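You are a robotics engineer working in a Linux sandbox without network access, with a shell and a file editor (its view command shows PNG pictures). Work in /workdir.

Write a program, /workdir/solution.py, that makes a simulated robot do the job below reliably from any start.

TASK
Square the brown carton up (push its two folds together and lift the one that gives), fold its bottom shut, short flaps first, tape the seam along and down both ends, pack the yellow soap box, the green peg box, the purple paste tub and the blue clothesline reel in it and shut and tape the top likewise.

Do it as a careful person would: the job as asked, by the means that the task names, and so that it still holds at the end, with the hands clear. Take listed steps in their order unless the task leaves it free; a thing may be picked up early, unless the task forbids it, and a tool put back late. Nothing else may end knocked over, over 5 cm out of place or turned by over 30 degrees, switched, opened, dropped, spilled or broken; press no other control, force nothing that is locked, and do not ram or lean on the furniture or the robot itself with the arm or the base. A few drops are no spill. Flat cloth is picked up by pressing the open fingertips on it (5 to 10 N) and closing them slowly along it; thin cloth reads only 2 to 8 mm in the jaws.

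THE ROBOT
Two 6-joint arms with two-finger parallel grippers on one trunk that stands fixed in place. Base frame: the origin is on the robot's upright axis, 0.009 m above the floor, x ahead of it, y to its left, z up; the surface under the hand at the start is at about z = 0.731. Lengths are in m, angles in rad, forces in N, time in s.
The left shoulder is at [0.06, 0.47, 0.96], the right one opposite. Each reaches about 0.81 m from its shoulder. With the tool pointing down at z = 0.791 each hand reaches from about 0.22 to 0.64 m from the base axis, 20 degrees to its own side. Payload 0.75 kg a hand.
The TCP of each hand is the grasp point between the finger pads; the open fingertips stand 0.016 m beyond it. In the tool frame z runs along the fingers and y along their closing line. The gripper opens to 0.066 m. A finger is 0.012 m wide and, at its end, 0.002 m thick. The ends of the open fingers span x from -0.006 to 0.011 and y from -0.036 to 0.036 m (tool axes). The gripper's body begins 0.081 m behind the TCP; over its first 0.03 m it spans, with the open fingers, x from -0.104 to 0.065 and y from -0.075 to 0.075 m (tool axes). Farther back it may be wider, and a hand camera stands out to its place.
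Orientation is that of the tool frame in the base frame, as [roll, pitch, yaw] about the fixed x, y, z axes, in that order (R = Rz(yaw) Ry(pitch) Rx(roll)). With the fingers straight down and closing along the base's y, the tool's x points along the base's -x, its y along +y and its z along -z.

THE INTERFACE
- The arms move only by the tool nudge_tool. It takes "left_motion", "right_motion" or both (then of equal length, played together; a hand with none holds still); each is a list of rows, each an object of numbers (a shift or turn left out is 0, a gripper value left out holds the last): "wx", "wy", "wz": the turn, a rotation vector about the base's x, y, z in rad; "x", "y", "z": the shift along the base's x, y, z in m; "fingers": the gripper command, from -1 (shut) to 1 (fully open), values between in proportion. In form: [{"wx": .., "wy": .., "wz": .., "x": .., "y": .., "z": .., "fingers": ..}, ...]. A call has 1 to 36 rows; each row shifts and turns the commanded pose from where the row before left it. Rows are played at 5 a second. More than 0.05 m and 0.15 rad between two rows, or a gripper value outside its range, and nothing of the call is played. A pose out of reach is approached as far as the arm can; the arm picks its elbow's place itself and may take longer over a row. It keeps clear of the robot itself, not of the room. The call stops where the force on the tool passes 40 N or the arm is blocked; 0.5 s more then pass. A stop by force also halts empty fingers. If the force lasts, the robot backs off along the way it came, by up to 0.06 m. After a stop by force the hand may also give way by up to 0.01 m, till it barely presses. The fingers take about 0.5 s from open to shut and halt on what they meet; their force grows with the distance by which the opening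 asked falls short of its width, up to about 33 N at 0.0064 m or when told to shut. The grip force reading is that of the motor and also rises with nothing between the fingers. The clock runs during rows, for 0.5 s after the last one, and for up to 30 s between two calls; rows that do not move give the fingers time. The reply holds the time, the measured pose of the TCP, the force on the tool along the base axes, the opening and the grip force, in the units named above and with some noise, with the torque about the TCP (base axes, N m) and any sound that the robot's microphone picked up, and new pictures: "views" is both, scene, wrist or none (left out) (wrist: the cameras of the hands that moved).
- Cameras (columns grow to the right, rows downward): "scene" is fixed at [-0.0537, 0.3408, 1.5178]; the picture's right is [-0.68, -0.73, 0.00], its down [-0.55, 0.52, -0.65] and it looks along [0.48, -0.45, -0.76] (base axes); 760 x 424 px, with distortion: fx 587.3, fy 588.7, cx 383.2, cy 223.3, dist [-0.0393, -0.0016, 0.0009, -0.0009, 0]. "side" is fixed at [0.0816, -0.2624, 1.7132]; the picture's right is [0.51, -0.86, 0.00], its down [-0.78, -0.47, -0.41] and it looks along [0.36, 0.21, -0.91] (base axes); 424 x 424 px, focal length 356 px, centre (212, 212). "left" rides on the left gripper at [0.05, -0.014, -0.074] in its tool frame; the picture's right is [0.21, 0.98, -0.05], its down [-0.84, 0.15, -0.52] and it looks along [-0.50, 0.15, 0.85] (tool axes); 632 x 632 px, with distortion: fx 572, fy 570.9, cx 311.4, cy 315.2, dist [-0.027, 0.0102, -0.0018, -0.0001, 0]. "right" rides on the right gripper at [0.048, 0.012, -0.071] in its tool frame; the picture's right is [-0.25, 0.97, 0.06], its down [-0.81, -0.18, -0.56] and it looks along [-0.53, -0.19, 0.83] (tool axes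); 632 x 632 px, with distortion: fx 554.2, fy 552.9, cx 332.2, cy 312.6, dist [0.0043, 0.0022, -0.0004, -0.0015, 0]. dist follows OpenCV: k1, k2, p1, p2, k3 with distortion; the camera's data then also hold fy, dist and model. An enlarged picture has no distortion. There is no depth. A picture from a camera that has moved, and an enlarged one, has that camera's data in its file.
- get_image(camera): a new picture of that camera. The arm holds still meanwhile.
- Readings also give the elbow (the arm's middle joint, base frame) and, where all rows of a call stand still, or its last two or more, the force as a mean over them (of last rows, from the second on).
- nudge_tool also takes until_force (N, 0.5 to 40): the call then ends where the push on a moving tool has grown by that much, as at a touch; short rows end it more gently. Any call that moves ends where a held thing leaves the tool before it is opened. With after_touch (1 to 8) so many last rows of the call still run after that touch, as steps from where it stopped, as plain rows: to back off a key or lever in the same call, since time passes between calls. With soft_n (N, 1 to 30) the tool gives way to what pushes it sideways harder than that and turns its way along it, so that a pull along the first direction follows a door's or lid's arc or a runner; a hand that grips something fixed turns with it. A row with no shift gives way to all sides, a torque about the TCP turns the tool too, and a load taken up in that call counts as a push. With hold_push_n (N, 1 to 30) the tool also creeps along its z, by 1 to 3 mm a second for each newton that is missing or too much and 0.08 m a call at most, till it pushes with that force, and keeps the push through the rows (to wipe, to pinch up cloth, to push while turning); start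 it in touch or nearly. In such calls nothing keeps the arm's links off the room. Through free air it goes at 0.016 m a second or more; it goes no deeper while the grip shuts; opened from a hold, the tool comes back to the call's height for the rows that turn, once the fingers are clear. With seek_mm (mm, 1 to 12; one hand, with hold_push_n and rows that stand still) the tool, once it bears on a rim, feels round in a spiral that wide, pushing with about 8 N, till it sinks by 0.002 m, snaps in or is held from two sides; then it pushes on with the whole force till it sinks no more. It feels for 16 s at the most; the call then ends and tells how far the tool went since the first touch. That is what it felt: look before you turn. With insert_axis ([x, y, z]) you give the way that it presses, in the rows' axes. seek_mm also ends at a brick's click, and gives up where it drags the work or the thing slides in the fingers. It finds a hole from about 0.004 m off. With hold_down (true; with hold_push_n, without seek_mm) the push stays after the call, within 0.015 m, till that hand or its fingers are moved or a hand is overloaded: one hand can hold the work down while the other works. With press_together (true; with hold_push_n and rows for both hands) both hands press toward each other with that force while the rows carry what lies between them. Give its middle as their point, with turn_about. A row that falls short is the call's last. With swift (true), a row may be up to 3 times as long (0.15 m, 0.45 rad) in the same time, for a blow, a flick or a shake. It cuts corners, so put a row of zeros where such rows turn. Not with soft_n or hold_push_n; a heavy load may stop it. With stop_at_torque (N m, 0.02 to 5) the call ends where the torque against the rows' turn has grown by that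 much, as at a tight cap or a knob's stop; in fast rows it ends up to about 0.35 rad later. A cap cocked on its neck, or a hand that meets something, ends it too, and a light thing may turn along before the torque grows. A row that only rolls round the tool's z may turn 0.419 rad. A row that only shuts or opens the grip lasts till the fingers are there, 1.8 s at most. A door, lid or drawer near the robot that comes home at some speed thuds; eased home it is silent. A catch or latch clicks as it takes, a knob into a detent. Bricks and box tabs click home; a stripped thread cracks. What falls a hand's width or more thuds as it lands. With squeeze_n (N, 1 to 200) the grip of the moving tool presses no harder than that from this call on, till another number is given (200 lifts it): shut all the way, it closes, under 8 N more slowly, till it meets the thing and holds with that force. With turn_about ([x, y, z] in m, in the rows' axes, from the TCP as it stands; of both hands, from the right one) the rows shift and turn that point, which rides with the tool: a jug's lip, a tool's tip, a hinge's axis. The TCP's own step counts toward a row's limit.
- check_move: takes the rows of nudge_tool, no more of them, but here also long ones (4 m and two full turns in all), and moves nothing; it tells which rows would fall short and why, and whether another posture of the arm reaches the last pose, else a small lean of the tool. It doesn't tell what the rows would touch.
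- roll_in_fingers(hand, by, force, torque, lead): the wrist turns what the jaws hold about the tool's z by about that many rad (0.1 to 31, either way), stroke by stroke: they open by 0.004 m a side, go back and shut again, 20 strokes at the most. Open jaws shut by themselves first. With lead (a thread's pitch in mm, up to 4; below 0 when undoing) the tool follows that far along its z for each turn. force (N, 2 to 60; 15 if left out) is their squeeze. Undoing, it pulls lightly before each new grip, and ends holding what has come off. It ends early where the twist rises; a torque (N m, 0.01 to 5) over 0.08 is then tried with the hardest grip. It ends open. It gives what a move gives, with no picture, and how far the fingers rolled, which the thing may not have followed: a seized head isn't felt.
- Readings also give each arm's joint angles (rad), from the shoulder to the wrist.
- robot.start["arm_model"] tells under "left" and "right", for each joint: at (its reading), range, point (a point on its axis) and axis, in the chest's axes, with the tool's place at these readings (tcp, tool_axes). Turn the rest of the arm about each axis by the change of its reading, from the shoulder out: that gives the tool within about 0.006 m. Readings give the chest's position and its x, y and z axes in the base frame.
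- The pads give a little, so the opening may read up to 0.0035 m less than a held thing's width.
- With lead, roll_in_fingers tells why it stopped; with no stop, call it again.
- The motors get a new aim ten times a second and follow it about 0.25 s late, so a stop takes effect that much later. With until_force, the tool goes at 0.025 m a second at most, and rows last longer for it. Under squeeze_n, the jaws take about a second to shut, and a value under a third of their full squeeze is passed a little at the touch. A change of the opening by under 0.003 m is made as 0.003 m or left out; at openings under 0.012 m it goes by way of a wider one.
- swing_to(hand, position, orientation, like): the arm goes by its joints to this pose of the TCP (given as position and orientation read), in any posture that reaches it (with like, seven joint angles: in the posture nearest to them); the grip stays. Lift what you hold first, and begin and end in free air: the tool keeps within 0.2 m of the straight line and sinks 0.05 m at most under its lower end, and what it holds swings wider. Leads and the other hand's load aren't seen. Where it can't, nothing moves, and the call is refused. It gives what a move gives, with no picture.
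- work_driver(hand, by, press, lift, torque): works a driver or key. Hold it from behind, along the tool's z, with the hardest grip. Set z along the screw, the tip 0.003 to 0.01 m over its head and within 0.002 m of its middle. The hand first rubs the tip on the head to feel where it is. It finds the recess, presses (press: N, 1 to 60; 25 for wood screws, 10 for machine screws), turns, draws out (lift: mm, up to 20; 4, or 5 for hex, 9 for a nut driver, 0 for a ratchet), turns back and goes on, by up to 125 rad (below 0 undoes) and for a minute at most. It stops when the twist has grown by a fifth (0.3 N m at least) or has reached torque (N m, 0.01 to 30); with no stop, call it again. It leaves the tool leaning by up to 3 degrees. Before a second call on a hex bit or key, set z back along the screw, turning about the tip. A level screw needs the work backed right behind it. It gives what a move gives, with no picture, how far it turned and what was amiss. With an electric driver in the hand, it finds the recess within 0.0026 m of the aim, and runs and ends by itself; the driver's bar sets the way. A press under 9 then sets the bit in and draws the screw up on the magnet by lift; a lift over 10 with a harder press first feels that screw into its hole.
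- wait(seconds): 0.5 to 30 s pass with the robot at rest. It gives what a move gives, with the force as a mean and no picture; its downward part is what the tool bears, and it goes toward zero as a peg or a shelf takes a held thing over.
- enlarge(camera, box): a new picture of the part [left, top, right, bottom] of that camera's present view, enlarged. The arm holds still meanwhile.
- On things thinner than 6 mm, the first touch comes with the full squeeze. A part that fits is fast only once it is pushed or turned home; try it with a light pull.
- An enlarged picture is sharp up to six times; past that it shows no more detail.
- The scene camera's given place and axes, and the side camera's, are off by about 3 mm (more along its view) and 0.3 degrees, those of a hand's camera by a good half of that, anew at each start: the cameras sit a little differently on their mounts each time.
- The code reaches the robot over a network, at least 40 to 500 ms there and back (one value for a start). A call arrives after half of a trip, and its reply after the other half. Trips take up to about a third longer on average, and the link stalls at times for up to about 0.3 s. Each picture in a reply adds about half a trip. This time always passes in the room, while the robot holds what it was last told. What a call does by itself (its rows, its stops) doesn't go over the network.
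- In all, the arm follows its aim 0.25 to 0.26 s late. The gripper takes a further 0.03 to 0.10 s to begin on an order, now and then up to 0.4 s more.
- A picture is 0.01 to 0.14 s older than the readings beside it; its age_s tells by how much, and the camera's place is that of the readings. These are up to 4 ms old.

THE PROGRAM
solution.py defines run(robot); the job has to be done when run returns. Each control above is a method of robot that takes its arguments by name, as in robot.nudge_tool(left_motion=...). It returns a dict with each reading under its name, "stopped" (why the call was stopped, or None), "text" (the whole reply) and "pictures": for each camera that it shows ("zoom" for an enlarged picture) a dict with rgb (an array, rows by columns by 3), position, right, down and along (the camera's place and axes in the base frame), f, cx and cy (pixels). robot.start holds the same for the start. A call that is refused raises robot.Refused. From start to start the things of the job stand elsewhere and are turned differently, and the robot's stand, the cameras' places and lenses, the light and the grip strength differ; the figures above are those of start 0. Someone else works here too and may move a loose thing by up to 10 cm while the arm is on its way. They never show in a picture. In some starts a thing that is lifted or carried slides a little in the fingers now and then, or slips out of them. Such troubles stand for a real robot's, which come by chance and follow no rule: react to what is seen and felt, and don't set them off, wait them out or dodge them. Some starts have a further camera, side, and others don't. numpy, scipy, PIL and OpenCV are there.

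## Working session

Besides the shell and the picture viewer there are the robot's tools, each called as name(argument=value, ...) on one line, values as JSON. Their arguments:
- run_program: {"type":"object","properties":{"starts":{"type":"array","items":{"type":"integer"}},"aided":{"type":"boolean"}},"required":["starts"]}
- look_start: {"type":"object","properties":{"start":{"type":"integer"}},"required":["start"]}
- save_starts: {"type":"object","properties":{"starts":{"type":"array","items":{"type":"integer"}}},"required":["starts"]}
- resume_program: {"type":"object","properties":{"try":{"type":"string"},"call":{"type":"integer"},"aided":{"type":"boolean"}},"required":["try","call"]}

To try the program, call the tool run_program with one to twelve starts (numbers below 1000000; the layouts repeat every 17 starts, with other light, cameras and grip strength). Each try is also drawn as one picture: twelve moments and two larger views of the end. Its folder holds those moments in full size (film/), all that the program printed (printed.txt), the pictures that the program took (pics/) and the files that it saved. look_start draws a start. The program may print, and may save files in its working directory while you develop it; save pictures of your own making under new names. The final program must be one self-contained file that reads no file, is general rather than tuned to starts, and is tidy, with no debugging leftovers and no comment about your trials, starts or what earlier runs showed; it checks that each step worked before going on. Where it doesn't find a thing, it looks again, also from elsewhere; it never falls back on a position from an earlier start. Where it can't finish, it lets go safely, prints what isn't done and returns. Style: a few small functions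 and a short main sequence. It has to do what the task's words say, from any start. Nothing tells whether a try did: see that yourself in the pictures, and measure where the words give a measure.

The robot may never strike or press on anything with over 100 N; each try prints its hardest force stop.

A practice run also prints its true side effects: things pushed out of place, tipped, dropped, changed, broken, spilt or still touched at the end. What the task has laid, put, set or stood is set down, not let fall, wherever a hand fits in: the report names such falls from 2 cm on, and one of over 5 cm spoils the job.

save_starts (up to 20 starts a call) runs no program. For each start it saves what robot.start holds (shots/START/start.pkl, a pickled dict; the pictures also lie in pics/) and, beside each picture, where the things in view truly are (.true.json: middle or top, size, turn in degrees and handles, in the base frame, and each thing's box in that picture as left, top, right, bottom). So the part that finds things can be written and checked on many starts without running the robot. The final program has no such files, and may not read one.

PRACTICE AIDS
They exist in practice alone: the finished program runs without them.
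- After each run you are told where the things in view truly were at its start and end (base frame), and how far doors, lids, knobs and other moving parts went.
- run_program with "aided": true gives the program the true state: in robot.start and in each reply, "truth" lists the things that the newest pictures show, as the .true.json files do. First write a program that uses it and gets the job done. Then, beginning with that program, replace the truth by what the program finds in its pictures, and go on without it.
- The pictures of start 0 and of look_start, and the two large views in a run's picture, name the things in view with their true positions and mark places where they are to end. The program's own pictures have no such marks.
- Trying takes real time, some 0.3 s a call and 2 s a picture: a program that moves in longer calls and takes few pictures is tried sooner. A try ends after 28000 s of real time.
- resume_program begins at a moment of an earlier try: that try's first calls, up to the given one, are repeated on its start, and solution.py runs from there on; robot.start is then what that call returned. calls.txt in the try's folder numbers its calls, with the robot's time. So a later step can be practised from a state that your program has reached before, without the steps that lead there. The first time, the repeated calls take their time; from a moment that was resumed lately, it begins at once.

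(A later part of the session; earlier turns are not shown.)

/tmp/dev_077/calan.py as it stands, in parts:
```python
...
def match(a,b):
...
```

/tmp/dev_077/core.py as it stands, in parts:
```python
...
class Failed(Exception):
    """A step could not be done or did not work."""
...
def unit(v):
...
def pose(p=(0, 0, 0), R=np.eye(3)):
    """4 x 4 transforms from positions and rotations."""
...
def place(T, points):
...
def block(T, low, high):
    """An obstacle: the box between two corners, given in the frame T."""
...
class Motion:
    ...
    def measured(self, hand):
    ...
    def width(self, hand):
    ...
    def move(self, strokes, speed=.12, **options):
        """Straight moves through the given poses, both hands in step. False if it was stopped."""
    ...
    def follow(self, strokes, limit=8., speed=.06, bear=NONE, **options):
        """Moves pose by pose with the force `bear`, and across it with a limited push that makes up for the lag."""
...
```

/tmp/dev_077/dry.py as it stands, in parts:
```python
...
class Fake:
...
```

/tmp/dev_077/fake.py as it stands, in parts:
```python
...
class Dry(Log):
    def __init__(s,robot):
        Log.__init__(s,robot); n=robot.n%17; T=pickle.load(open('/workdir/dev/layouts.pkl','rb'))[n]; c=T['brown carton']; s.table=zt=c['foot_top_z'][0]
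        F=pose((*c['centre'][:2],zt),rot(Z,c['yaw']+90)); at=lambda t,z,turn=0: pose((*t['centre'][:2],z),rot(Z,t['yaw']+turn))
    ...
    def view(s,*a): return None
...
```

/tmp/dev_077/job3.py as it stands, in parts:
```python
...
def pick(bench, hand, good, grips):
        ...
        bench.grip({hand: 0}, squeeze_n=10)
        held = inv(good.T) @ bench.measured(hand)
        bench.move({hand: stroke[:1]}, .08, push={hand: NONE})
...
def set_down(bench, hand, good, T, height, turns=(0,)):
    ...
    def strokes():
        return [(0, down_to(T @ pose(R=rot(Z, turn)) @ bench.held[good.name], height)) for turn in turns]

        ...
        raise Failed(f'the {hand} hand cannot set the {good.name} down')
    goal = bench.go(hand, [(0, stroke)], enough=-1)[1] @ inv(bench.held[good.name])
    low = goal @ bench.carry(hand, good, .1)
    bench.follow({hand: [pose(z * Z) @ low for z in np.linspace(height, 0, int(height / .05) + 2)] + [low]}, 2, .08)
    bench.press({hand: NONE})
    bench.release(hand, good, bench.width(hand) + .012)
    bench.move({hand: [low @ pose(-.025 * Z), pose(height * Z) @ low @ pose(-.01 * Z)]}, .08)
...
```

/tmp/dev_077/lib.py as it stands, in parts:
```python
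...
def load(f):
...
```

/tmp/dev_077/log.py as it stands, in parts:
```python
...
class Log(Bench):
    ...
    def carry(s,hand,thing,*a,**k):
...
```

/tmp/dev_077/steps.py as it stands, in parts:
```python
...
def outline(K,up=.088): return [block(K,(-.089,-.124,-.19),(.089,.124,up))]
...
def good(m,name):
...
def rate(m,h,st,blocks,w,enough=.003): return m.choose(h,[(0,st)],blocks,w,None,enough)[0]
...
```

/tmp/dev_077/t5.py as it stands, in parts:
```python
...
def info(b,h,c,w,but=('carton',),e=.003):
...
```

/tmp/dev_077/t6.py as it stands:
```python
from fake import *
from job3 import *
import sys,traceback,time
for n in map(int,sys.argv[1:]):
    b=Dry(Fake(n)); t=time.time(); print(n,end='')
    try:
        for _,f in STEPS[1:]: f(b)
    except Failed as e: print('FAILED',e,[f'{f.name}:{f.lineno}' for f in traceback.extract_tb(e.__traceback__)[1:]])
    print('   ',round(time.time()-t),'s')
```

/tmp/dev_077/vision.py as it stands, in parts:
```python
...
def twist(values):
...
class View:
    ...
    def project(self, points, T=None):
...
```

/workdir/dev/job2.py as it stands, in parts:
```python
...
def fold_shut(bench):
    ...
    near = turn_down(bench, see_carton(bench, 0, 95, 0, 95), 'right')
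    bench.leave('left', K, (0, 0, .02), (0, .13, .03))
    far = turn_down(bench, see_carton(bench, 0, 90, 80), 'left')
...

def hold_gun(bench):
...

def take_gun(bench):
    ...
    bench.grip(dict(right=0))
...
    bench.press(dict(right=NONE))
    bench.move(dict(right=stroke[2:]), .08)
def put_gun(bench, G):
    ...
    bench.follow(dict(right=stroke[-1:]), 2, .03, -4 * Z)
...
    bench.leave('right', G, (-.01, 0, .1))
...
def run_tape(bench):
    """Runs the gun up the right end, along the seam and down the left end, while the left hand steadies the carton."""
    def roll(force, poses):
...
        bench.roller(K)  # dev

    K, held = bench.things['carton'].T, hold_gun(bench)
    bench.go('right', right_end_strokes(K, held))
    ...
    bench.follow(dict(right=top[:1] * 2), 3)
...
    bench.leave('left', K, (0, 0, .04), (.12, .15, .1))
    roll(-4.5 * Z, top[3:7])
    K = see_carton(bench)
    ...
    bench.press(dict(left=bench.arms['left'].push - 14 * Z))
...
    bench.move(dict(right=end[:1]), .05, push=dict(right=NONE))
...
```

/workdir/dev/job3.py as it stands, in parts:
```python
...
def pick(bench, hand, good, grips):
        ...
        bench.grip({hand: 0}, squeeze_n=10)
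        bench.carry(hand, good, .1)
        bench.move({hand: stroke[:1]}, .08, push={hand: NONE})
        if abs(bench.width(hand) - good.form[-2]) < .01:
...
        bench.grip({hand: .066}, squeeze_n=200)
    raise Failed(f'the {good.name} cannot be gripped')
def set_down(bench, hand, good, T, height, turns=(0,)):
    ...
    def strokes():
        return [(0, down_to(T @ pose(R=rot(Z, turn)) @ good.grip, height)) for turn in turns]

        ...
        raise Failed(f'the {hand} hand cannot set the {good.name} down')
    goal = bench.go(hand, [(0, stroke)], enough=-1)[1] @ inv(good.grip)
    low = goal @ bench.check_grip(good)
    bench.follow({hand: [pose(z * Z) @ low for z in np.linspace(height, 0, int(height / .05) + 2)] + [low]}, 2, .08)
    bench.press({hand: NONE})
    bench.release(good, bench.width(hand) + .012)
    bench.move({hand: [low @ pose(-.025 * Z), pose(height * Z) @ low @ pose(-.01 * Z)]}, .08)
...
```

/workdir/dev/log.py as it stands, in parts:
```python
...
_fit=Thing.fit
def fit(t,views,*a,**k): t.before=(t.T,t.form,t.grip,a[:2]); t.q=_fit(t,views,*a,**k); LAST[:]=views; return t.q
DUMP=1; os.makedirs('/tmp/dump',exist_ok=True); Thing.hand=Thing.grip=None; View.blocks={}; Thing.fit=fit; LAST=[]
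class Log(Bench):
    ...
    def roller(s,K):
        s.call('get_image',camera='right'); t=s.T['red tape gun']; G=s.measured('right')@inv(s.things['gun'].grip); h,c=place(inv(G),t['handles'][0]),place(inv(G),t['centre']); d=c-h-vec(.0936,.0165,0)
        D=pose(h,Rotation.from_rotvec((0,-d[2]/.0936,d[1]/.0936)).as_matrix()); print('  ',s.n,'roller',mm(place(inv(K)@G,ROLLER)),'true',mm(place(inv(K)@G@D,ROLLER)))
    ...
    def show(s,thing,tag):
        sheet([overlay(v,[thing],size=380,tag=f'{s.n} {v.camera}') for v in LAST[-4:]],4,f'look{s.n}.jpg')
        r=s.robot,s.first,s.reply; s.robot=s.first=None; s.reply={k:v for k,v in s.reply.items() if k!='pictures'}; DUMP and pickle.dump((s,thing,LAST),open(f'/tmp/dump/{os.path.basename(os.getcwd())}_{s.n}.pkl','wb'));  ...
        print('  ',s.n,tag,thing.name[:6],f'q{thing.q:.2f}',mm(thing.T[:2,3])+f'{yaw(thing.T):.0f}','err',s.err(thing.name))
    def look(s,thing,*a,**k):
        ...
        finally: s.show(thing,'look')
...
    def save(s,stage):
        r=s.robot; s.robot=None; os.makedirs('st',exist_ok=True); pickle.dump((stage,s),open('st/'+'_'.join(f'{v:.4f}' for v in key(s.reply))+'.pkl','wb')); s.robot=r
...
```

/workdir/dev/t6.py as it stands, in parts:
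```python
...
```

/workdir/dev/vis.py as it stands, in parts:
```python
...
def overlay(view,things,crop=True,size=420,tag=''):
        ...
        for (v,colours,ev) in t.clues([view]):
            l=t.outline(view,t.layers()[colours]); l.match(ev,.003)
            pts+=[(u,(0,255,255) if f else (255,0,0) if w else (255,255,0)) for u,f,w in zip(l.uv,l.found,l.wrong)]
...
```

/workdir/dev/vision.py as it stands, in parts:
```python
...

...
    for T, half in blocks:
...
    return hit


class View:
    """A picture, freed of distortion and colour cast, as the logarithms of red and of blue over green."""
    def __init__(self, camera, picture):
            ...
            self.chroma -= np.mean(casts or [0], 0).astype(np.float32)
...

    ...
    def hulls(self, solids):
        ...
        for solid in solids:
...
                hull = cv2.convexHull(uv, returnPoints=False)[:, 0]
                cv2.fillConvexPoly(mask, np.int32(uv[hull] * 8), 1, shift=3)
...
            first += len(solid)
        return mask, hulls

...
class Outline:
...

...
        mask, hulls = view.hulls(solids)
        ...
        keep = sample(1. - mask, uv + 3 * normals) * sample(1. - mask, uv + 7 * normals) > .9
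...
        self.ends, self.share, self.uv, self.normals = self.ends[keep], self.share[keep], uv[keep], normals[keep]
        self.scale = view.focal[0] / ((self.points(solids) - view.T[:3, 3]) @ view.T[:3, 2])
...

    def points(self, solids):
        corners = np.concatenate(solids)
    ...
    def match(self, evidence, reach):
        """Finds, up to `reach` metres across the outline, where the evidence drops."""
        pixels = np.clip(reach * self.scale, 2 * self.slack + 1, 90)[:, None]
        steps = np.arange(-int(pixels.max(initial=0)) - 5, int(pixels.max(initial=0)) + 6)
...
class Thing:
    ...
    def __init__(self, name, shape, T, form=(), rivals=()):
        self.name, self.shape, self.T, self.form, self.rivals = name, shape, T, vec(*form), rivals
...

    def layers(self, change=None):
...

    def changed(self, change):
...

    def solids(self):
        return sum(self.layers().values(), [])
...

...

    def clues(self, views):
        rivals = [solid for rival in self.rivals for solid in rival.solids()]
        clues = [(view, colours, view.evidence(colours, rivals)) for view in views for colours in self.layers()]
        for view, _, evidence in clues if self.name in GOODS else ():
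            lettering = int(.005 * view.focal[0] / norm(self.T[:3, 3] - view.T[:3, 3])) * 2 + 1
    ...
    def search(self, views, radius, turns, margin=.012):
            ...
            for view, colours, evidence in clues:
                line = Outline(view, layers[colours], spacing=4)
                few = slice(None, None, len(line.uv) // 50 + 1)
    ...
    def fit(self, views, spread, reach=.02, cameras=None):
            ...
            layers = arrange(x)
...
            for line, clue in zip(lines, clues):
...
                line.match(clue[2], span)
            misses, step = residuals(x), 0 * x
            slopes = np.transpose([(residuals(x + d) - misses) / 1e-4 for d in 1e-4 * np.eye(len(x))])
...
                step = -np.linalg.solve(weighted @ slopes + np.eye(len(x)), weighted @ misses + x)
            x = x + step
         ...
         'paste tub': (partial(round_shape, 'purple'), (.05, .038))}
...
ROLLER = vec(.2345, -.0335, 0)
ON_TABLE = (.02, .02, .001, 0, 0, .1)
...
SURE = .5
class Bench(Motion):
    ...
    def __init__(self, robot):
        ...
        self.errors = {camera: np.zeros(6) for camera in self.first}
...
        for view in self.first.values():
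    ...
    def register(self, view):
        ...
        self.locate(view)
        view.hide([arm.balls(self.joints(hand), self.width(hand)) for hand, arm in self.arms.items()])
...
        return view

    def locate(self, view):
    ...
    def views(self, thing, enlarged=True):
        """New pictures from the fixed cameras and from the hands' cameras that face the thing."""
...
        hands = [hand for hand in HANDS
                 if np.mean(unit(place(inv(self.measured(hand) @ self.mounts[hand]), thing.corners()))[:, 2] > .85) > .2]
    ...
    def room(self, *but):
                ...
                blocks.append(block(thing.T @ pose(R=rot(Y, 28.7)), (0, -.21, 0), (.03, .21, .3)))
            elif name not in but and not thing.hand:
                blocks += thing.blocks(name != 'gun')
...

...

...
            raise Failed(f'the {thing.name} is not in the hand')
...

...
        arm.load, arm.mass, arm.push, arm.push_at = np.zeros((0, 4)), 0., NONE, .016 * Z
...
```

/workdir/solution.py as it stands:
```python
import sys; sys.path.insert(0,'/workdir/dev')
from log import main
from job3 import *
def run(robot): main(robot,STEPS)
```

View /workdir/pics/a.png

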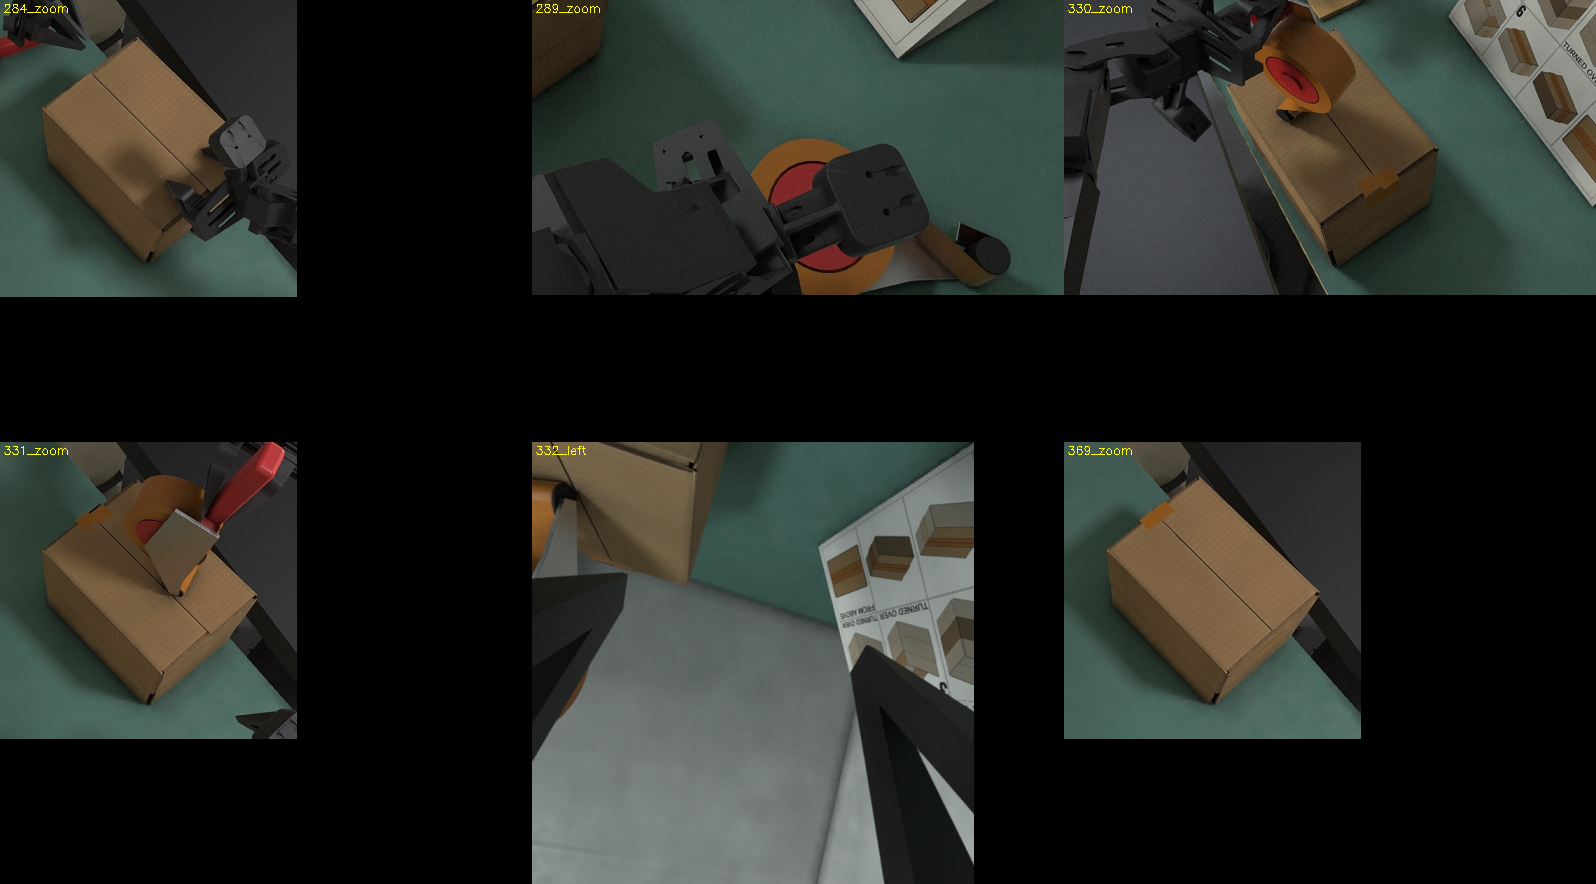

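```bash
cd /workdir; cat > dev/patch.py <<'E'
def sub(f,*pairs):
    f='/workdir/dev/'+f+'.py'; s=open(f).read()
    for a,b in zip(pairs[::2],pairs[1::2]):
        if isinstance(a,tuple):
            assert s.count(a[0])==1,(f,a[0],s.count(a[0])); i=s.index(a[0]); j=s.index(a[1],i+1) if a[1] else len(s); s=s[:i]+b+s[j:]
        else:
            assert s.count(a)==1,(f,a,s.count(a)); s=s.replace(a,b)
    open(f,'w').write(s)
E
cp -r dev /tmp/dev_077
cat > /tmp/p.py <<'E'
import sys; sys.path.insert(0,'/workdir/dev')
from patch import sub
sub('vision',
'class View:', '''def screened(eye, points, blocks):
    """Which points lie behind one of the blocks, as seen from the eye."""
    hit = np.zeros(points.shape[:-1], bool)
    for T, half in blocks:
        half = np.r_[half[:3 - len(half)], half]
        start, way = (eye - T[:3, 3]) @ T[:3, :3], (points - eye) @ T[:3, :3] + 1e-9
        enter, leave = np.sort([(-half - start) / way, (half - start) / way], 0)
        hit |= enter.max(-1, initial=0) < leave.min(-1, initial=.99)
    return hit


class View:''',
('            if ((solid - self.T[:3, 3]) @ self.T[:3, 2]).min() > .02:','        return mask, hulls'),
'''            depth = (solid - self.T[:3, 3]) @ self.T[:3, 2] - .015
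            cuts = [(a * db - b * da) / (db - da) for (a, da), (b, db) in
                    product(zip(solid[depth > 0], depth[depth > 0]), zip(solid[depth <= 0], depth[depth <= 0]))]
            if depth.max() > 0:
                uv = self.project(np.vstack([solid[depth > 0], *cuts])).astype(np.float32)
                hull = cv2.convexHull(uv, returnPoints=False)[:, 0]
                cv2.fillConvexPoly(mask, np.int32(uv[hull] * 8), 1, shift=3)
                hulls += [] if cuts else [first + hull]
            first += len(solid)
''',
'def __init__(self, view, solids, spacing=7):','def __init__(self, view, solids, screens=(), spacing=7):',
'''        self.ends, self.share, self.uv, self.normals =''','''        keep &= ~screened(view.T[:3, 3], self.points(solids), screens)
        self.ends, self.share, self.uv, self.normals =''',
'''@ view.T[:3, 2])

    def points''','''@ view.T[:3, 2])
        self.slack = np.hypot(.001 * self.scale, .003 * view.focal[0])

    def points''',
'np.clip(reach * self.scale[:, None], 3, 90)','np.clip(reach * self.scale, 2 * self.slack + 1, 90)[:, None]',
'Outline(view, layers[colours], 4)','Outline(view, layers[colours], spacing=4)',
'''= name, shape, T, vec(*form), rivals
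''','''= name, shape, T, vec(*form), rivals
        self.hand = self.grip = None
''',
('    def changed(self, change):','    def solids'),
'''    def changed(self, change):
        """The pose and form after a change, whose axes are those of the hand that holds the thing, else the base's."""
        frame = self.T @ self.grip if self.hand else pose(self.T[:3, 3])
        return frame @ twist(change) @ inv(frame) @ self.T, self.form + change[6:6 + len(self.form)]

''',
('    def clues(self, views):','        for view, _, evidence'),
'''    def outline(self, view, solids):
        """The outline of solids of this thing, as far as no other thing and no colourless part of its own hides it."""
        screens = [screen for name, blocks in view.blocks.items() if name != self.name for screen in blocks]
        return Outline(view, solids, screens + [(self.T @ T, half) for T, half in PLAIN_PARTS.get(self.name, ())])

    def clues(self, views):
        rivals = [solid for rival in self.rivals for solid in rival.solids()]
        clues = [(view, colours, view.evidence(colours, rivals)) for view in views for colours in self.layers()]
''',
('            lines = [Outline(view, layers[colours]) for','                step = -np'),
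'''            lines = [self.outline(view, layers[colours]) for view, colours, _ in clues]
            for line, clue in zip(lines, clues):
                line.slack[:] = 1 if cameras else line.slack
                line.match(clue[2], span)
            misses, step = residuals(x), 0 * x
            slopes = np.transpose([(residuals(x + d) - misses) / 1e-4 for d in 1e-4 * np.eye(len(x))])
            slack, scale = np.hstack([(line.slack[line.found], line.scale[line.found]) for line in lines])
            for tolerance in np.outer((3, 2, 1, 1, 1), np.maximum(span * scale / 4, slack)):
                weighted = slopes.T / (4 * slack * (1 + ((misses + slopes @ step) / tolerance) ** 2)) ** 2
''',
'''        self.hidden = np.zeros(light.shape[:2], bool)''','''        self.hidden, self.blocks = np.zeros(light.shape[:2], bool), {}''',
'ROLLER = vec(','''PLAIN_PARTS = {'gun': [block(np.eye(4), (.068, -.04, -.03), (.16, .025, -.026)), block(np.eye(4), (.16, -.048, -.03), (.25, -.005, -.026))]}
ROLLER = vec(''',
'IN_HAND = (.006, .006, .006, .1, .1, .1)','IN_HAND = (.005, .002, .005, .04, .15, .04)',
'self.things, self.held, self.table, self.edge = {}, {}, None, None','self.things, self.table, self.edge = {}, None, None',
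'''for hand, arm in self.arms.items()])
        return view
''','''for hand, arm in self.arms.items()])
        view.blocks = {name: list(thing.blocks(False)) for name, thing in self.things.items() if name not in ('board', 'leaflet')}
        return view
''',
'''that face the thing."""
''','''that face the thing."""
        for held in filter(lambda t: t.hand, self.things.values()):
            held.T = self.measured(held.hand) @ inv(held.grip)
''',
'name not in but and name not in self.held','name not in but and not thing.hand',
('    def carry(self',None),
'''    def carry(self, hand, thing, mass, mass_at=NONE):
        """Makes the thing that a hand has shut on that hand's load."""
        thing.hand, thing.grip = hand, inv(thing.T) @ self.measured(hand)
        self.arms[hand].mass, self.arms[hand].mass_at = mass, place(inv(thing.grip), mass_at)

    def check_grip(self, thing, push_at=NONE):
        """Sees how a thing lies in the fingers by now; gives the tool's pose in the thing's frame."""
        arm = self.arms[thing.hand]
        if self.width(thing.hand) < .012:
            raise Failed(f'the {thing.name} is not in the hand')
        thing.fit(self.views(thing), IN_HAND, .03)
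        tool = self.measured(thing.hand)
        thing.grip, corners = inv(thing.T) @ tool, thing.corners()
        arm.load = np.insert(place(inv(tool), corners[::len(corners) // 50 * 2 + 1]), 3, .003, 1)
        arm.push_at = place(inv(thing.grip), push_at)
        return thing.grip

    def release(self, thing, opening):
        arm = self.arms[thing.hand]
        thing.T, thing.hand = arm.tool() @ inv(thing.grip), None
        arm.load, arm.mass, arm.push, arm.push_at = np.zeros((0, 4)), 0., NONE, .016 * Z
        self.grip({arm.name: min(opening, .066)}, squeeze_n=200)
''')
sub('job2',
"return bench.carry('right', bench.things['gun'], .4, (.12, .015, 0), ROLLER)","return bench.check_grip(bench.things['gun'], ROLLER)",
"    hold_gun(bench)\n    bench.press","    bench.carry('right', gun, .4, (.12, .015, 0))\n    bench.press",
"bench.release('right', bench.things['gun'], .042)","bench.release(bench.things['gun'], .042)",
('    def roll(force, poses):','    K, held'),
'''    def roll(force, poses):
        normal, felt = K[:3, :3] @ unit(force), 0
        for T in poses:
            bench.follow(dict(right=[pose(felt * normal) @ T]), 3, .04, K[:3, :3] @ force)
            felt = np.clip(felt - bench.lag('right') @ normal, -.008, .008)
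        bench.roller(K)  # dev

''',
('    roll(-4.5 * Z, top[1:2] * 2)',"    bench.leave('left'"),"    roll(-4.5 * Z, top[1:2] + top[1:4])\n",
'top[4:7])','top[3:7])','roll(-4.5 * Z, top[7:])','roll(-4.5 * Z, top[6:])')
sub('job3',
('        held = inv(good.T)',"        bench.grip({hand: .066}"),
'''        bench.carry(hand, good, .1)
        bench.move({hand: stroke[:1]}, .08, push={hand: NONE})
        if abs(bench.width(hand) - good.form[-2]) < .01:
            return bench.check_grip(good)
''','bench.held[good.name], height','good.grip, height','inv(bench.held[good.name])','inv(good.grip)','goal @ bench.carry(hand, good, .1)','goal @ bench.check_grip(good)',
'bench.release(hand, good,','bench.release(good,')
sub('vis','l=Outline(view,t.layers()[colours],5)','l=t.outline(view,t.layers()[colours])')
sub('log',"inv(s.held['gun'])","inv(s.things['gun'].grip)",
('    def carry(s','    def save'),'''    def check_grip(s,thing,*a,**k):
        H=Bench.check_grip(s,thing,*a,**k); s.show(thing,f'held{mm(H[:3,3])}a{np.degrees(np.arctan2(H[0,2],-H[2,2])):.0f} w{s.width(thing.hand)*1e3:.0f}'); return H
''',
"def fit(t,views,*a,**k): t.q=","def fit(t,views,*a,**k): t.before=(t.T,t.form,t.grip,a); t.q=",
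"        print('  ',s.n,tag,thing.name[:6]","        r=s.robot,s.first,s.reply; s.robot=s.first=None; s.reply={k:v for k,v in s.reply.items() if k!='pictures'}; DUMP and pickle.dump((s,thing,LAST),open(f'/tmp/dump/{os.path.basename(os.getcwd())}_{s.n}.pkl','wb')); s.robot,s.first,s.reply=r\n        print('  ',s.n,tag,thing.name[:6]",
"Thing.fit=fit;","DUMP=1; os.makedirs('/tmp/dump',exist_ok=True); Thing.hand=Thing.grip=None; View.blocks={}; Thing.fit=fit;",
"t.grip,a)","t.grip,a[:2])")
E
python3 /tmp/p.py && cd dev && python3 t6.py 5 && cd .. && sed -i 's/main(robot,STEPS)/main(robot,STEPS,5)/' solution.py; grep -n '^== ' runs/077_start5/printed.txt; sed -n '81p;248p' runs/077_start5/calls.txt
```

```text
5Traceback (most recent call last):
  File "/workdir/dev/t6.py", line 7, in <module>
    for _,f in STEPS[1:]: f(b)
                          ~^^^
  File "/workdir/dev/job1.py", line 121, in square_up
    _, carton.T, carton.form = max(map(lying_at, (10, 35, 60, 90)), key=lambda seen: seen[0])
                               ~~~^^^^^^^^^^^^^^^^^^^^^^^^^^^^^^^^^^^^^^^^^^^^^^^^^^^^^^^^^^^
  File "/workdir/dev/job1.py", line 111, in lying_at
    return bench.discover(carton, views, .12, (-8, 0, 8)) and carton.fit(views, (.02, .02, .01, 0, 0, .1, 8)), carton.T, carton.form
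           ~~~~~~~~~~~~~~^^^^^^^^^^^^^^^^^^^^^^^^^^^^^^^^
  File "/workdir/dev/vision.py", line 446, in discover
    thing.search(views, radius, turns, np.clip(np.ptp(thing.corners(), axis=0).max() / 25, .008, .015))
    ~~~~~~~~~~~~^^^^^^^^^^^^^^^^^^^^^^^^^^^^^^^^^^^^^^^^^^^^^^^^^^^^^^^^^^^^^^^^^^^^^^^^^^^^^^^^^^^^^^^
  File "/workdir/dev/vision.py", line 188, in search
    clues, options = self.clues(views), []
                     ~~~~~~~~~~^^^^^^^
  File "/workdir/dev/vision.py", line 178, in clues
    clues = [(view, colours, view.evidence(colours, rivals)) for view in views for colours in self.layers()]
                             ^^^^^^^^^^^^^
AttributeError: 'NoneType' object has no attribute 'evidence'
grep: runs/077_start5/printed.txt: No such file or directory
sed: can't read runs/077_start5/calls.txt: No such file or directory
```

```bash
cd /workdir; cat >> dev/fake.py <<'E'
Thing.search=lambda *a,**k: 1
Thing.fit=lambda t,*a,**k: 1-(abs(t.form[0])/999 if len(t.form) else 0)
E
python3 - <<'E'
import sys; sys.path.insert(0,'/workdir/dev')
from patch import sub
sub('log',"        if name=='gun': return mm(th.T[:3,3]-t['handles'][0])+mm(place(th.T,(.0935,.0167,0))-t['centre'])","        if name=='gun': a,b=th.T[:3,3]-t['handles'][0],place(th.T,(.0935,.0167,0))-t['centre']; return mm(a)+mm(a+(b-a)*2.5)")
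E
cd dev && python3 t6.py 5; cd ..; sed -i 's/main(robot,STEPS)/main(robot,STEPS,5)/' solution.py;  sed -n '81p;248p' runs/077_start5/calls.txt
```

```text
5   place carton [ 420. -210.] 15 9.8 [0.  2.6 0.9 0.1 0.  0.1 0.1 0.  0.  0.4 4.7 0.1 0. ]
   place gun [ 517. -686.] -10 3.7 [0.  0.6 1.8]
   place carton [ 420. -210.] 15 4.3 [0.  0.1 0.1 1.3 1.8 0.1 0.  0.2 0.1 0.  0. ]
   place soap b [360.   0.] -150 1.9 [0.  1.7 0.2]
   place peg bo [360.   0.] 0 1.7 [0.  1.6 0.1]
   place paste  [360.   0.] 0 1.6 [0.  1.  0.6]
   place clothe [360.   0.] 30 2.1 [0.  0.9 1.1]
    32 s
81 191.9 s get_image
248 547.1 s get_image
```

resume_program(try="077_start5", call=81, aided=true)

```text
start 5: the program ran to its end; ended at 673 s after 240 calls; force stops 0; side effects: none; picture: runs/078_start5/film.png
truly, at the start (base frame, m): brown carton middle [0.429, -0.085, 0.744], turned -92.0 degrees; yellow soap box middle [0.455, 0.213, 0.772], turned 85.0 degrees; brown carton inside top [0.385, -0.084, 0.831], turned -92.0 degrees; green peg box middle [0.558, 0.206, 0.774], turned -37.0 degrees; purple paste tub middle [0.629, 0.265, 0.774], turned 51.0 degrees; blue clothesline reel middle [0.656, 0.163, 0.774], turned 21.0 degrees; goods board middle [0.553, 0.207, 0.749], turned -85.0 degrees; brown carton left bottom flap middle [0.341, -0.047, 0.751], turned to 0.0 degrees (shut 90.0, open 0.0); brown carton front bottom flap middle [0.336, -0.082, 0.744], turned to 0.0 degrees (shut 90.0, open 0.0); brown carton back bottom flap middle [0.329, -0.252, 0.754], turned to 0.0 degrees (shut 90.0, open 0.0); brown carton left wall middle [0.431, -0.05, 0.751], turned to 2.0 degrees (shut 90.0, open 0.0); brown carton right bottom flap middle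 [0.332, -0.287, 0.747], turned to -0.0 degrees (shut 90.0, open 0.0); brown carton back wall middle [0.423, -0.255, 0.754], turned to 178.0 degrees (shut 90.0, open 0.0); brown carton left top flap middle [0.52, -0.054, 0.751], turned to 0.0 degrees (shut 90.0, open 0.0); brown carton front top flap middle [0.523, -0.089, 0.744], turned to 0.0 degrees (shut 90.0, open 0.0); brown carton back top flap middle [0.517, -0.259, 0.754], turned to 0.0 degrees (shut 90.0, open 0.0)
truly, at the end (base frame, m): brown carton middle [0.271, -0.259, 0.879], turned -73.0 degrees; yellow soap box middle [0.455, 0.213, 0.772], turned 85.0 degrees; brown carton inside top [0.354, -0.234, 0.923], turned -73.0 degrees; green peg box middle [0.558, 0.206, 0.774], turned -37.0 degrees; purple paste tub middle [0.629, 0.265, 0.774], turned 51.0 degrees; blue clothesline reel middle [0.656, 0.163, 0.774], turned 21.0 degrees; red tape gun middle [0.612, -0.694, 0.771], turned -15.0 degrees; brown carton left wall middle [0.32, -0.12, 0.879], turned to 87.7 degrees (shut 90.0, open 0.0); brown carton left bottom flap middle [0.331, -0.162, 0.926], turned to 90.0 degrees (shut 90.0, open 0.0); brown carton back bottom flap middle [0.398, -0.227, 0.929], turned to 90.3 degrees (shut 90.0, open 0.0); brown carton back wall middle [0.439, -0.215, 0.879], turned to 92.3 degrees (shut 90.0, open 0.0); goods board middle [0.553, 0.207, 0.749], turned -85.0 degrees; brown carton left top flap middle [0.32, -0.12, 0.789], turned to -0.0 degrees (shut 90.0, open 0.0); brown carton front bottom flap middle [0.312, -0.247, 0.929], turned to 90.2 degrees (shut 90.0, open 0.0); brown carton right wall middle [0.391, -0.354, 0.879], turned to 87.7 degrees (shut 90.0, open 0.0); brown carton back top flap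 middle [0.438, -0.215, 0.785], turned to 0.8 degrees (shut 90.0, open 0.0)
truly, parts that move: brown carton left bottom flap turns from 90 (shut) to 0 (open) degrees: 0 at the start, 0 to 101.5 on the way, 90 at the end; brown carton front bottom flap turns from 90 (shut) to 0 (open) degrees: 0 at the start, 0 to 90.3 on the way, 90.2 at the end; brown carton back bottom flap turns from 90 (shut) to 0 (open) degrees: 0 at the start, -11.9 to 90.3 on the way, 90.3 at the end; brown carton left wall turns from 90 (shut) to 0 (open) degrees: 2 at the start, 2 to 135 on the way, 87.7 at the end; brown carton right bottom flap turns from 90 (shut) to 0 (open) degrees: -0 at the start, -0 to 154 on the way, 93.8 at the end; brown carton back wall turns from 90 (shut) to 0 (open) degrees: 178 at the start, 45 to 178 on the way, 92.3 at the end; brown carton left top flap turns from 90 (shut) to 0 (open) degrees: 0 at the start, 0 to 0 on the way, -0 at the end; brown carton front top flap turns from 90 (shut) to 0 (open) degrees: 0 at the start, 0 to 1.9 on the way, 1.8 at the end
   place carton [ 360. -240.] 15 7.4 [0.  0.1 1.5 0.1 0.  0.1 0.1 0.  0.  0.1 4.3 0.1 0. ]
   87 look carton q0.94 (383 -94)-2 err (1 1 -1) r(0 0 -0) 4/4 0/0 0/-0 0/0 0/0
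   95 look carton q0.96 (359 -235)14 err (3 2 -0) r(0 0 -0) -0/-0 -1/-2 0/-0 0/0 0/0
   100 look carton q0.98 (346 -243)15 err (3 2 -1) r(0 -0 0) -0/-0 2/2 0/-0 0/0 0/0
   107 look carton q0.95 (357 -240)15 err (2 2 -1) r(-0 0 -0) -0/-0 -0/-0 1/-0 1/0 0/0
== 107 done: standing it bottom up
   111 look carton q0.95 (357 -240)15 err (2 2 -1) r(-0 0 -0) -0/-0 -0/-0 1/-0 1/0 0/0
   129 short (355 -242 879) y15 t(0 0) -1 -0 99 0 97 lag (2 1 2) (0 -4 -0)
   137 look carton q0.93 (358 -239)15 err (4 3 -1) r(-0 0 0) -0/-1 1/-0 96/101 -1/0 57/58
[149] stopped in row 2 (right hand): the held thing left the tool
   153 deep (355 -238 879) y16 t(0 0) -2 -0 101 0 154 lag (3 -0 6) (-1 -1 -2)
   162 look carton q0.97 (359 -235)16 err (4 3 -1) r(-0 0 0) -2/-2 2/-0 95/101 -1/0 97/101
   184 look carton q0.95 (359 -235)17 err (2 2 -1) r(0 0 0) -2/-2 0/-0 90/90 79/80 97/94
   210 look carton q0.96 (357 -235)17 err (2 2 -0) r(0 -0 0) -2/-2 47/46 90/89 69/69 97/94
   228 look carton q0.97 (358 -235)17 err (3 2 -0) r(0 -0 -0) -2/-2 90/90 90/90 89/90 96/94
== 228 done: folding the bottom shut
   place gun [ 526. -681.] -10 3.5 [0.  0.6 1.7]
   234 look gun q0.75 (376 -481)-10 err (9 5 0)(9 6 0)
   245 held(46 -0 -8)a20 w22 gun q0.68 (393 -483)-10 err (7 5 0)(6 3 -1)
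   252 held(47 -1 -9)a15 w22 gun q0.68 (407 -391)-176 err (3 3 1)(5 3 -0)
[254] rip    258 roller (2 -98 1) true (11 -137 -1)
   263 held(44 -2 -9)a29 w22 gun q0.59 (387 -375)-177 err (2 1 1)(7 6 2)
[266] rip [268] rip [269] rip    270 roller (-0 -36 15) true (-9 -39 14)
[274] rip [275] rip [276] rip    277 roller (0 71 14) true (-7 70 15)
   281 look carton q0.95 (358 -234)16 err (3 3 -0) r(-0 0 -0) -2/-2 92/90 90/90 89/90 96/94
   284 held(43 -2 -9)a28 w22 gun q0.70 (344 -185)-165 err (2 2 -1)(5 3 0)
[292] rip [293] rip    294 roller (-8 127 7) true (-6 128 7)
   301 roller (1 112 -45) true (6 133 -67)
   310 held(43 -2 -6)a28 w23 gun q0.52 (311 -62)-166 err (3 11 0)(1 -27 14)
[311] snap    321 look gun q0.83 (529 -682)-15 err (12 5 0)(12 4 0)
== 321 done: taping the bottom
```

```bash
cd /workdir; python3 dev/mont.py pics/a.png 1 .85 runs/078_start5/look{252,263,284,310}.jpg; ls runs/078_start5/pics/*.png | tail -32 | xargs -n1 basename | tr '\n' ' '
```

```text
274_right.png 283_zoom.png 284_zoom.png 285_left.png 286_right.png 290_zoom.png 291_zoom.png 292_left.png 293_right.png 299_right.png 301_zoom.png 302_zoom.png 303_left.png 304_right.png 312_right.png 319_right.png 320_zoom.png 321_zoom.png 322_left.png 323_right.png 324_zoom.png 325_zoom.png 326_right.png 337_right.png 344_right.png 350_zoom.png 351_zoom.png 352_left.png 353_right.png 363_scene.png 364_zoom.png 365_right.png 
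```

View /workdir/pics/a.png

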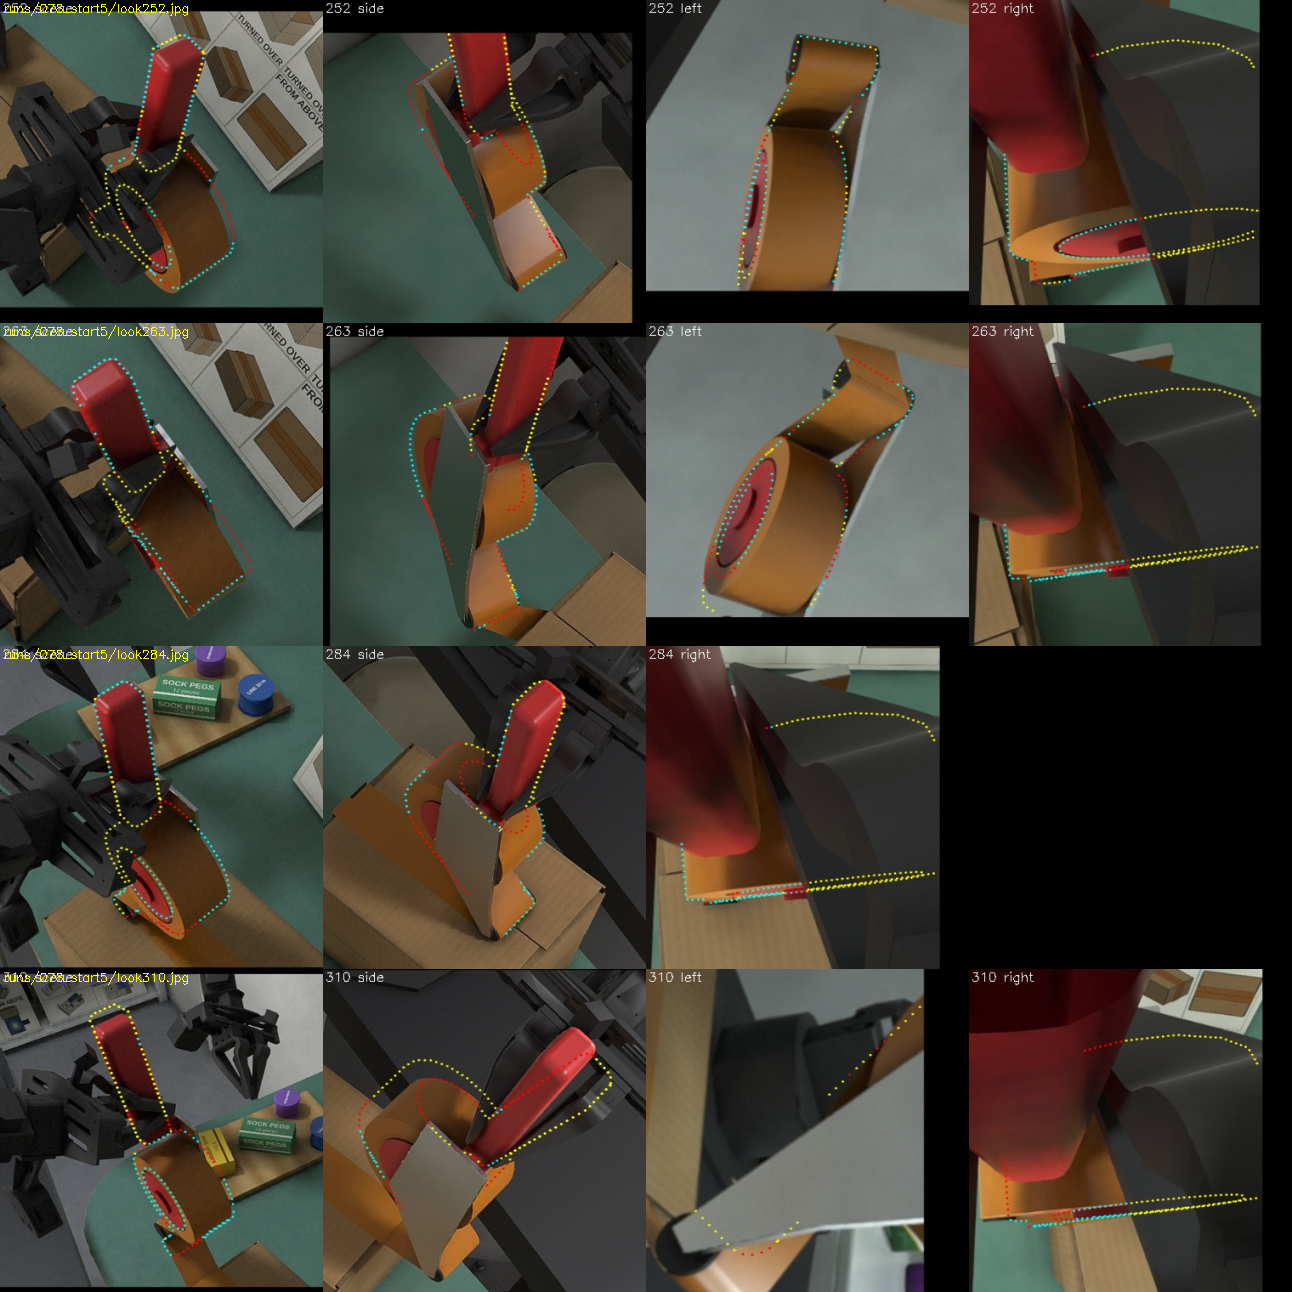

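```bash
cd /workdir
grep -v '^\[' runs/054_start*/printed.txt | cut -c1-200 | head -14; cat dev/t8.py dev/t5.py
```

```text
   161 free a 87.7 [ 383 -141  879] yaw25 tilt0 B: f47 b47 l94 r94 T: b0 l-0 r0 | l[ 32 142  53] P[0 0 0] r[ -24 -144   51] P[0 0 0]
rel [ 0.0534  0.0046 -0.0051] 0.0221
 [ 0.26 -0.15  1.92  0.25  0.63 -0.31]
 [ 0.36 -0.16  1.94  0.13  0.61 -0.14]
 [ 0.36 -0.17  1.86  0.12  0.69 -0.12]
 [ 0.36 -0.18  1.8   0.11  0.76 -0.11]
 [ 0.36 -0.18  1.77  0.11  0.8  -0.11]
 [ 0.37 -0.18  1.74  0.1   0.82 -0.1 ]
 [ 0.38 -0.18  1.73  0.09  0.83 -0.07]
 [ 0.4  -0.18  1.73  0.07  0.84 -0.05]
 [ 0.67 -0.15  1.68 -0.32  0.9   0.29]
 [ 0.9  -0.06  1.6  -0.59  1.04  0.51]
 [ 1.08  0.07  1.47 -0.77  1.2   0.62]
 [ 1.22  0.24  1.3  -0.89  1.37  0.64]
from t5 import *
for n in (1,2,8,9,10,11,12,13,15):
    b=Dry(Fake(n)); F=bed(b.things['carton']); print(n,info(b,'left',stop_strokes(F),0))
from fake import *
from job2 import *
def info(b,h,c,w,but=('carton',),e=.003):
    r,st,path=b.choose(h,c,b.room(*but),w,None,e); a=b.arms[h]
    return f"{r:5.1f}"+(f"#{[i for i,x in enumerate(c) if x[1] is st][0]:<2} g{gap(a.balls(path,w),b.room(*but)).min()*1e3:3.0f} r{norm(a.links(path)[2]-a.shoulder,axis=1).max():.3f} q5 {np.abs(path[:,4]).min():.2f}-{np.abs(path[:,4]).max():.2f}" if st else ' '*28)
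if __name__=='__main__':
  for n in (2,5,8,9,11,12,16):
    b=Dry(Fake(n)); print(f'{n:2}',info(b,'right',grasp_strokes(b.things['gun'].T),.042,('carton','gun')),mm(b.things['gun'].T[:2,3]),round(yaw(b.things['gun'].T)))
```

```bash
cd /workdir/dev; cat > t9.py <<'E'
from t5 import *
import sys
b=Dry(Fake(5)); b.things={}
def B(a): return pose((.046,0,-.005),rot(Y,-a)@aim(0,90,180))
def ch(c): return '.' if c<.5 else str(min(9,int(c+.5))) if c<99 else '#'
for al in map(int,sys.argv[1:]):
  H=B(al); print('alpha',al,' first(100,125) top(85,100) last(15,25,33) fold')
  for x,y in product((.35,.42),(-.26,-.18,-.1)):
    o=[]
    for yw in (0,10,20,30,40,50):
        def cs(h):
            K=pose((x,y,b.table+h),rot(Z,yw)); r=lambda w: b.rate('right',[(0,gun_poses(K,H,w))],.026)
            return [r([(-.16,-.04,e),(-.125,-.04,e),(-.125,.02,e)]) for e in(100,125)]+[r([(-.12,.02,e),(.13,.02,e-10)]) for e in(85,100)]+[r([(.15,.02,e),(.15,-.055,e)]) for e in(15,25,33)]+[sum(list(working_costs(b,K))[3:])]
        c=''.join(map(ch,np.max([cs(ON_FLAPS),cs(ON_BOTTOM)],0))); o.append(f'{yw:2}:{c[:2]} {c[2:4]} {c[4:7]} {c[7]}')
    print(x,f'{y:5}',*o,sep=' | ')
E
python3 t9.py 55 > /tmp/a & python3 t9.py 40; wait; cat /tmp/a
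```

```text
alpha 40  first(100,125) top(85,100) last(15,25,33) fold
0.35 | -0.26 |  0:.. .. ### 5 | 10:.. .. ### 2 | 20:.. .. 9.. 4 | 30:.. .. 8.. # | 40:.. .. 8.. # | 50:.. .. 8.. #
0.35 | -0.18 |  0:1. .. ### . | 10:3. .. ### . | 20:.. .. ### 1 | 30:.. .. ##1 5 | 40:.. .. 8.. # | 50:.. .. 8.. #
0.35 |  -0.1 |  0:.3 #. ### . | 10:2. #. ### . | 20:3. .. ### 1 | 30:1. .. ### 4 | 40:.. .. ### 6 | 50:.. .. 9.. #
0.42 | -0.26 |  0:2. .. ### # | 10:.. .. ### # | 20:.. .. #.. # | 30:.. .. 8.. # | 40:.. .. 8.. # | 50:.1 .. 8.. #
0.42 | -0.18 |  0:3. 2. ### 1 | 10:3. .. ### . | 20:.. .. ### 1 | 30:.. .. ##1 4 | 40:.. .. 8.. # | 50:.. .. 8.. #
0.42 |  -0.1 |  0:.1 #2 ### . | 10:3. #. ### . | 20:2. 2. ### . | 30:.. .. ### 3 | 40:.. .. ### # | 50:.. .. 8.. #
alpha 55  first(100,125) top(85,100) last(15,25,33) fold
0.35 | -0.26 |  0:.. .. ### 5 | 10:.. .. ### 2 | 20:.. .. ### 4 | 30:.. .. 9.. # | 40:.. .. 7.. # | 50:.. .. 7.. #
0.35 | -0.18 |  0:.. #. ### . | 10:.. 1. ### . | 20:.. .. ### 1 | 30:.. .. ### 5 | 40:.. .. #21 # | 50:.. .. 7.. #
0.35 |  -0.1 |  0:.. ## ### . | 10:.. #1 ### . | 20:.. #. ### 1 | 30:.. 1. ### 4 | 40:.. .. ### 6 | 50:.. .. ### #
0.42 | -0.26 |  0:.. .. ### # | 10:.. .. ### # | 20:.. .. ### # | 30:.. .. 9.. # | 40:.1 .. 7.. # | 50:.# .. 7.. #
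0.42 | -0.18 |  0:.. #. ### 1 | 10:.. #. ### . | 20:.. .. ### 1 | 30:.. .. ### 4 | 40:.. .. #11 # | 50:.# .. 7.. #
0.42 |  -0.1 |  0:.. ## ### . | 10:.. ## ### . | 20:.. #1 ### . | 30:.. #. ### 3 | 40:.. .. ### # | 50:.# .. ##2 #
```

```bash
cd /workdir/dev; cat > t10.py <<'E'
from t5 import *
b=Dry(Fake(5)); b.things={}; print(b.table)
for x,y,yw in ((.35,-.26,20),(.35,-.18,30),(.38,-.2,40),(.42,-.18,30),(.42,-.26,20),(.42,-.1,45)):
  for h in (ON_FLAPS,ON_BOTTOM):
    K=pose((x,y,b.table+h),rot(Z,yw))
    o=dict(crease=info(b,'right',crease_strokes(K),.066,e=.01),seam=info(b,'left',seam_strokes(K),.066,e=.01),steady=info(b,'left',steady_strokes(K),.01,e=.01))
    for hand,f in product(HANDS,(push_strokes,turn_strokes)): o[hand[0]+f.__name__[:4]]=info(b,hand,f(K,b.arms[hand].side),.04,e=.01)
    if h==ON_FLAPS:
        for hand in HANDS: o[hand[0]+'flip']=info(b,hand,flip_strokes(K,pose((ON_BOTTOM-ON_FLAPS)*Z)@K,b.arms[hand].side),.025,e=.01)
    print(x,y,yw,h,*[f'{k}{v.rstrip()};' for k,v in o.items() if float(v[:5])>1])
E
python3 t10.py
```

```text
0.742
0.35 -0.26 20 0.187 lpush  1.8#3  g 45 r0.590 q5 0.48-0.72; rturn  1.7#5  g 45 r0.450 q5 1.91-2.08;
0.35 -0.26 20 0.105 crease  2.0#1  g 45 r0.333 q5 0.38-0.79;
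0.35 -0.18 30 0.187 rturn  1.8#5  g 45 r0.489 q5 1.87-2.08; lflip  7.7#0  g-28 r0.396 q5 0.63-0.96;
0.35 -0.18 30 0.105 lturn  3.3#0  g  4 r0.413 q5 1.12-1.36;
0.38 -0.2 40 0.187 rturn  inf; lflip  8.0#0  g-29 r0.441 q5 0.66-0.88; rflip  2.8#0  g 22 r0.558 q5 1.91-2.14;
0.38 -0.2 40 0.105 lturn  3.8#6  g -3 r0.491 q5 0.42-1.06; rturn  inf;
0.42 -0.18 30 0.187 rturn  3.2#3  g 45 r0.527 q5 1.97-2.11; rflip  1.7#0  g 22 r0.548 q5 1.79-2.01;
0.42 -0.18 30 0.105 lpush  1.1#3  g 45 r0.532 q5 0.36-0.40; rturn  1.7#3  g 35 r0.534 q5 1.93-2.03;
0.42 -0.26 20 0.187 seam  2.3#1  g 45 r0.595 q5 0.43-0.72; lpush  inf; rturn  3.3#3  g 45 r0.487 q5 1.96-2.11;
0.42 -0.26 20 0.105 seam  1.5#2  g 45 r0.594 q5 0.48-0.73; lpush  inf; rturn  1.3#3  g 35 r0.494 q5 1.90-2.01;
0.42 -0.1 45 0.187 rpush  inf; rturn  inf; lflip  5.2#0  g-15 r0.372 q5 0.75-1.05; rflip  inf;
0.42 -0.1 45 0.105 lturn  3.2#0  g  5 r0.377 q5 1.23-1.49; rpush  inf; rturn  inf;
```

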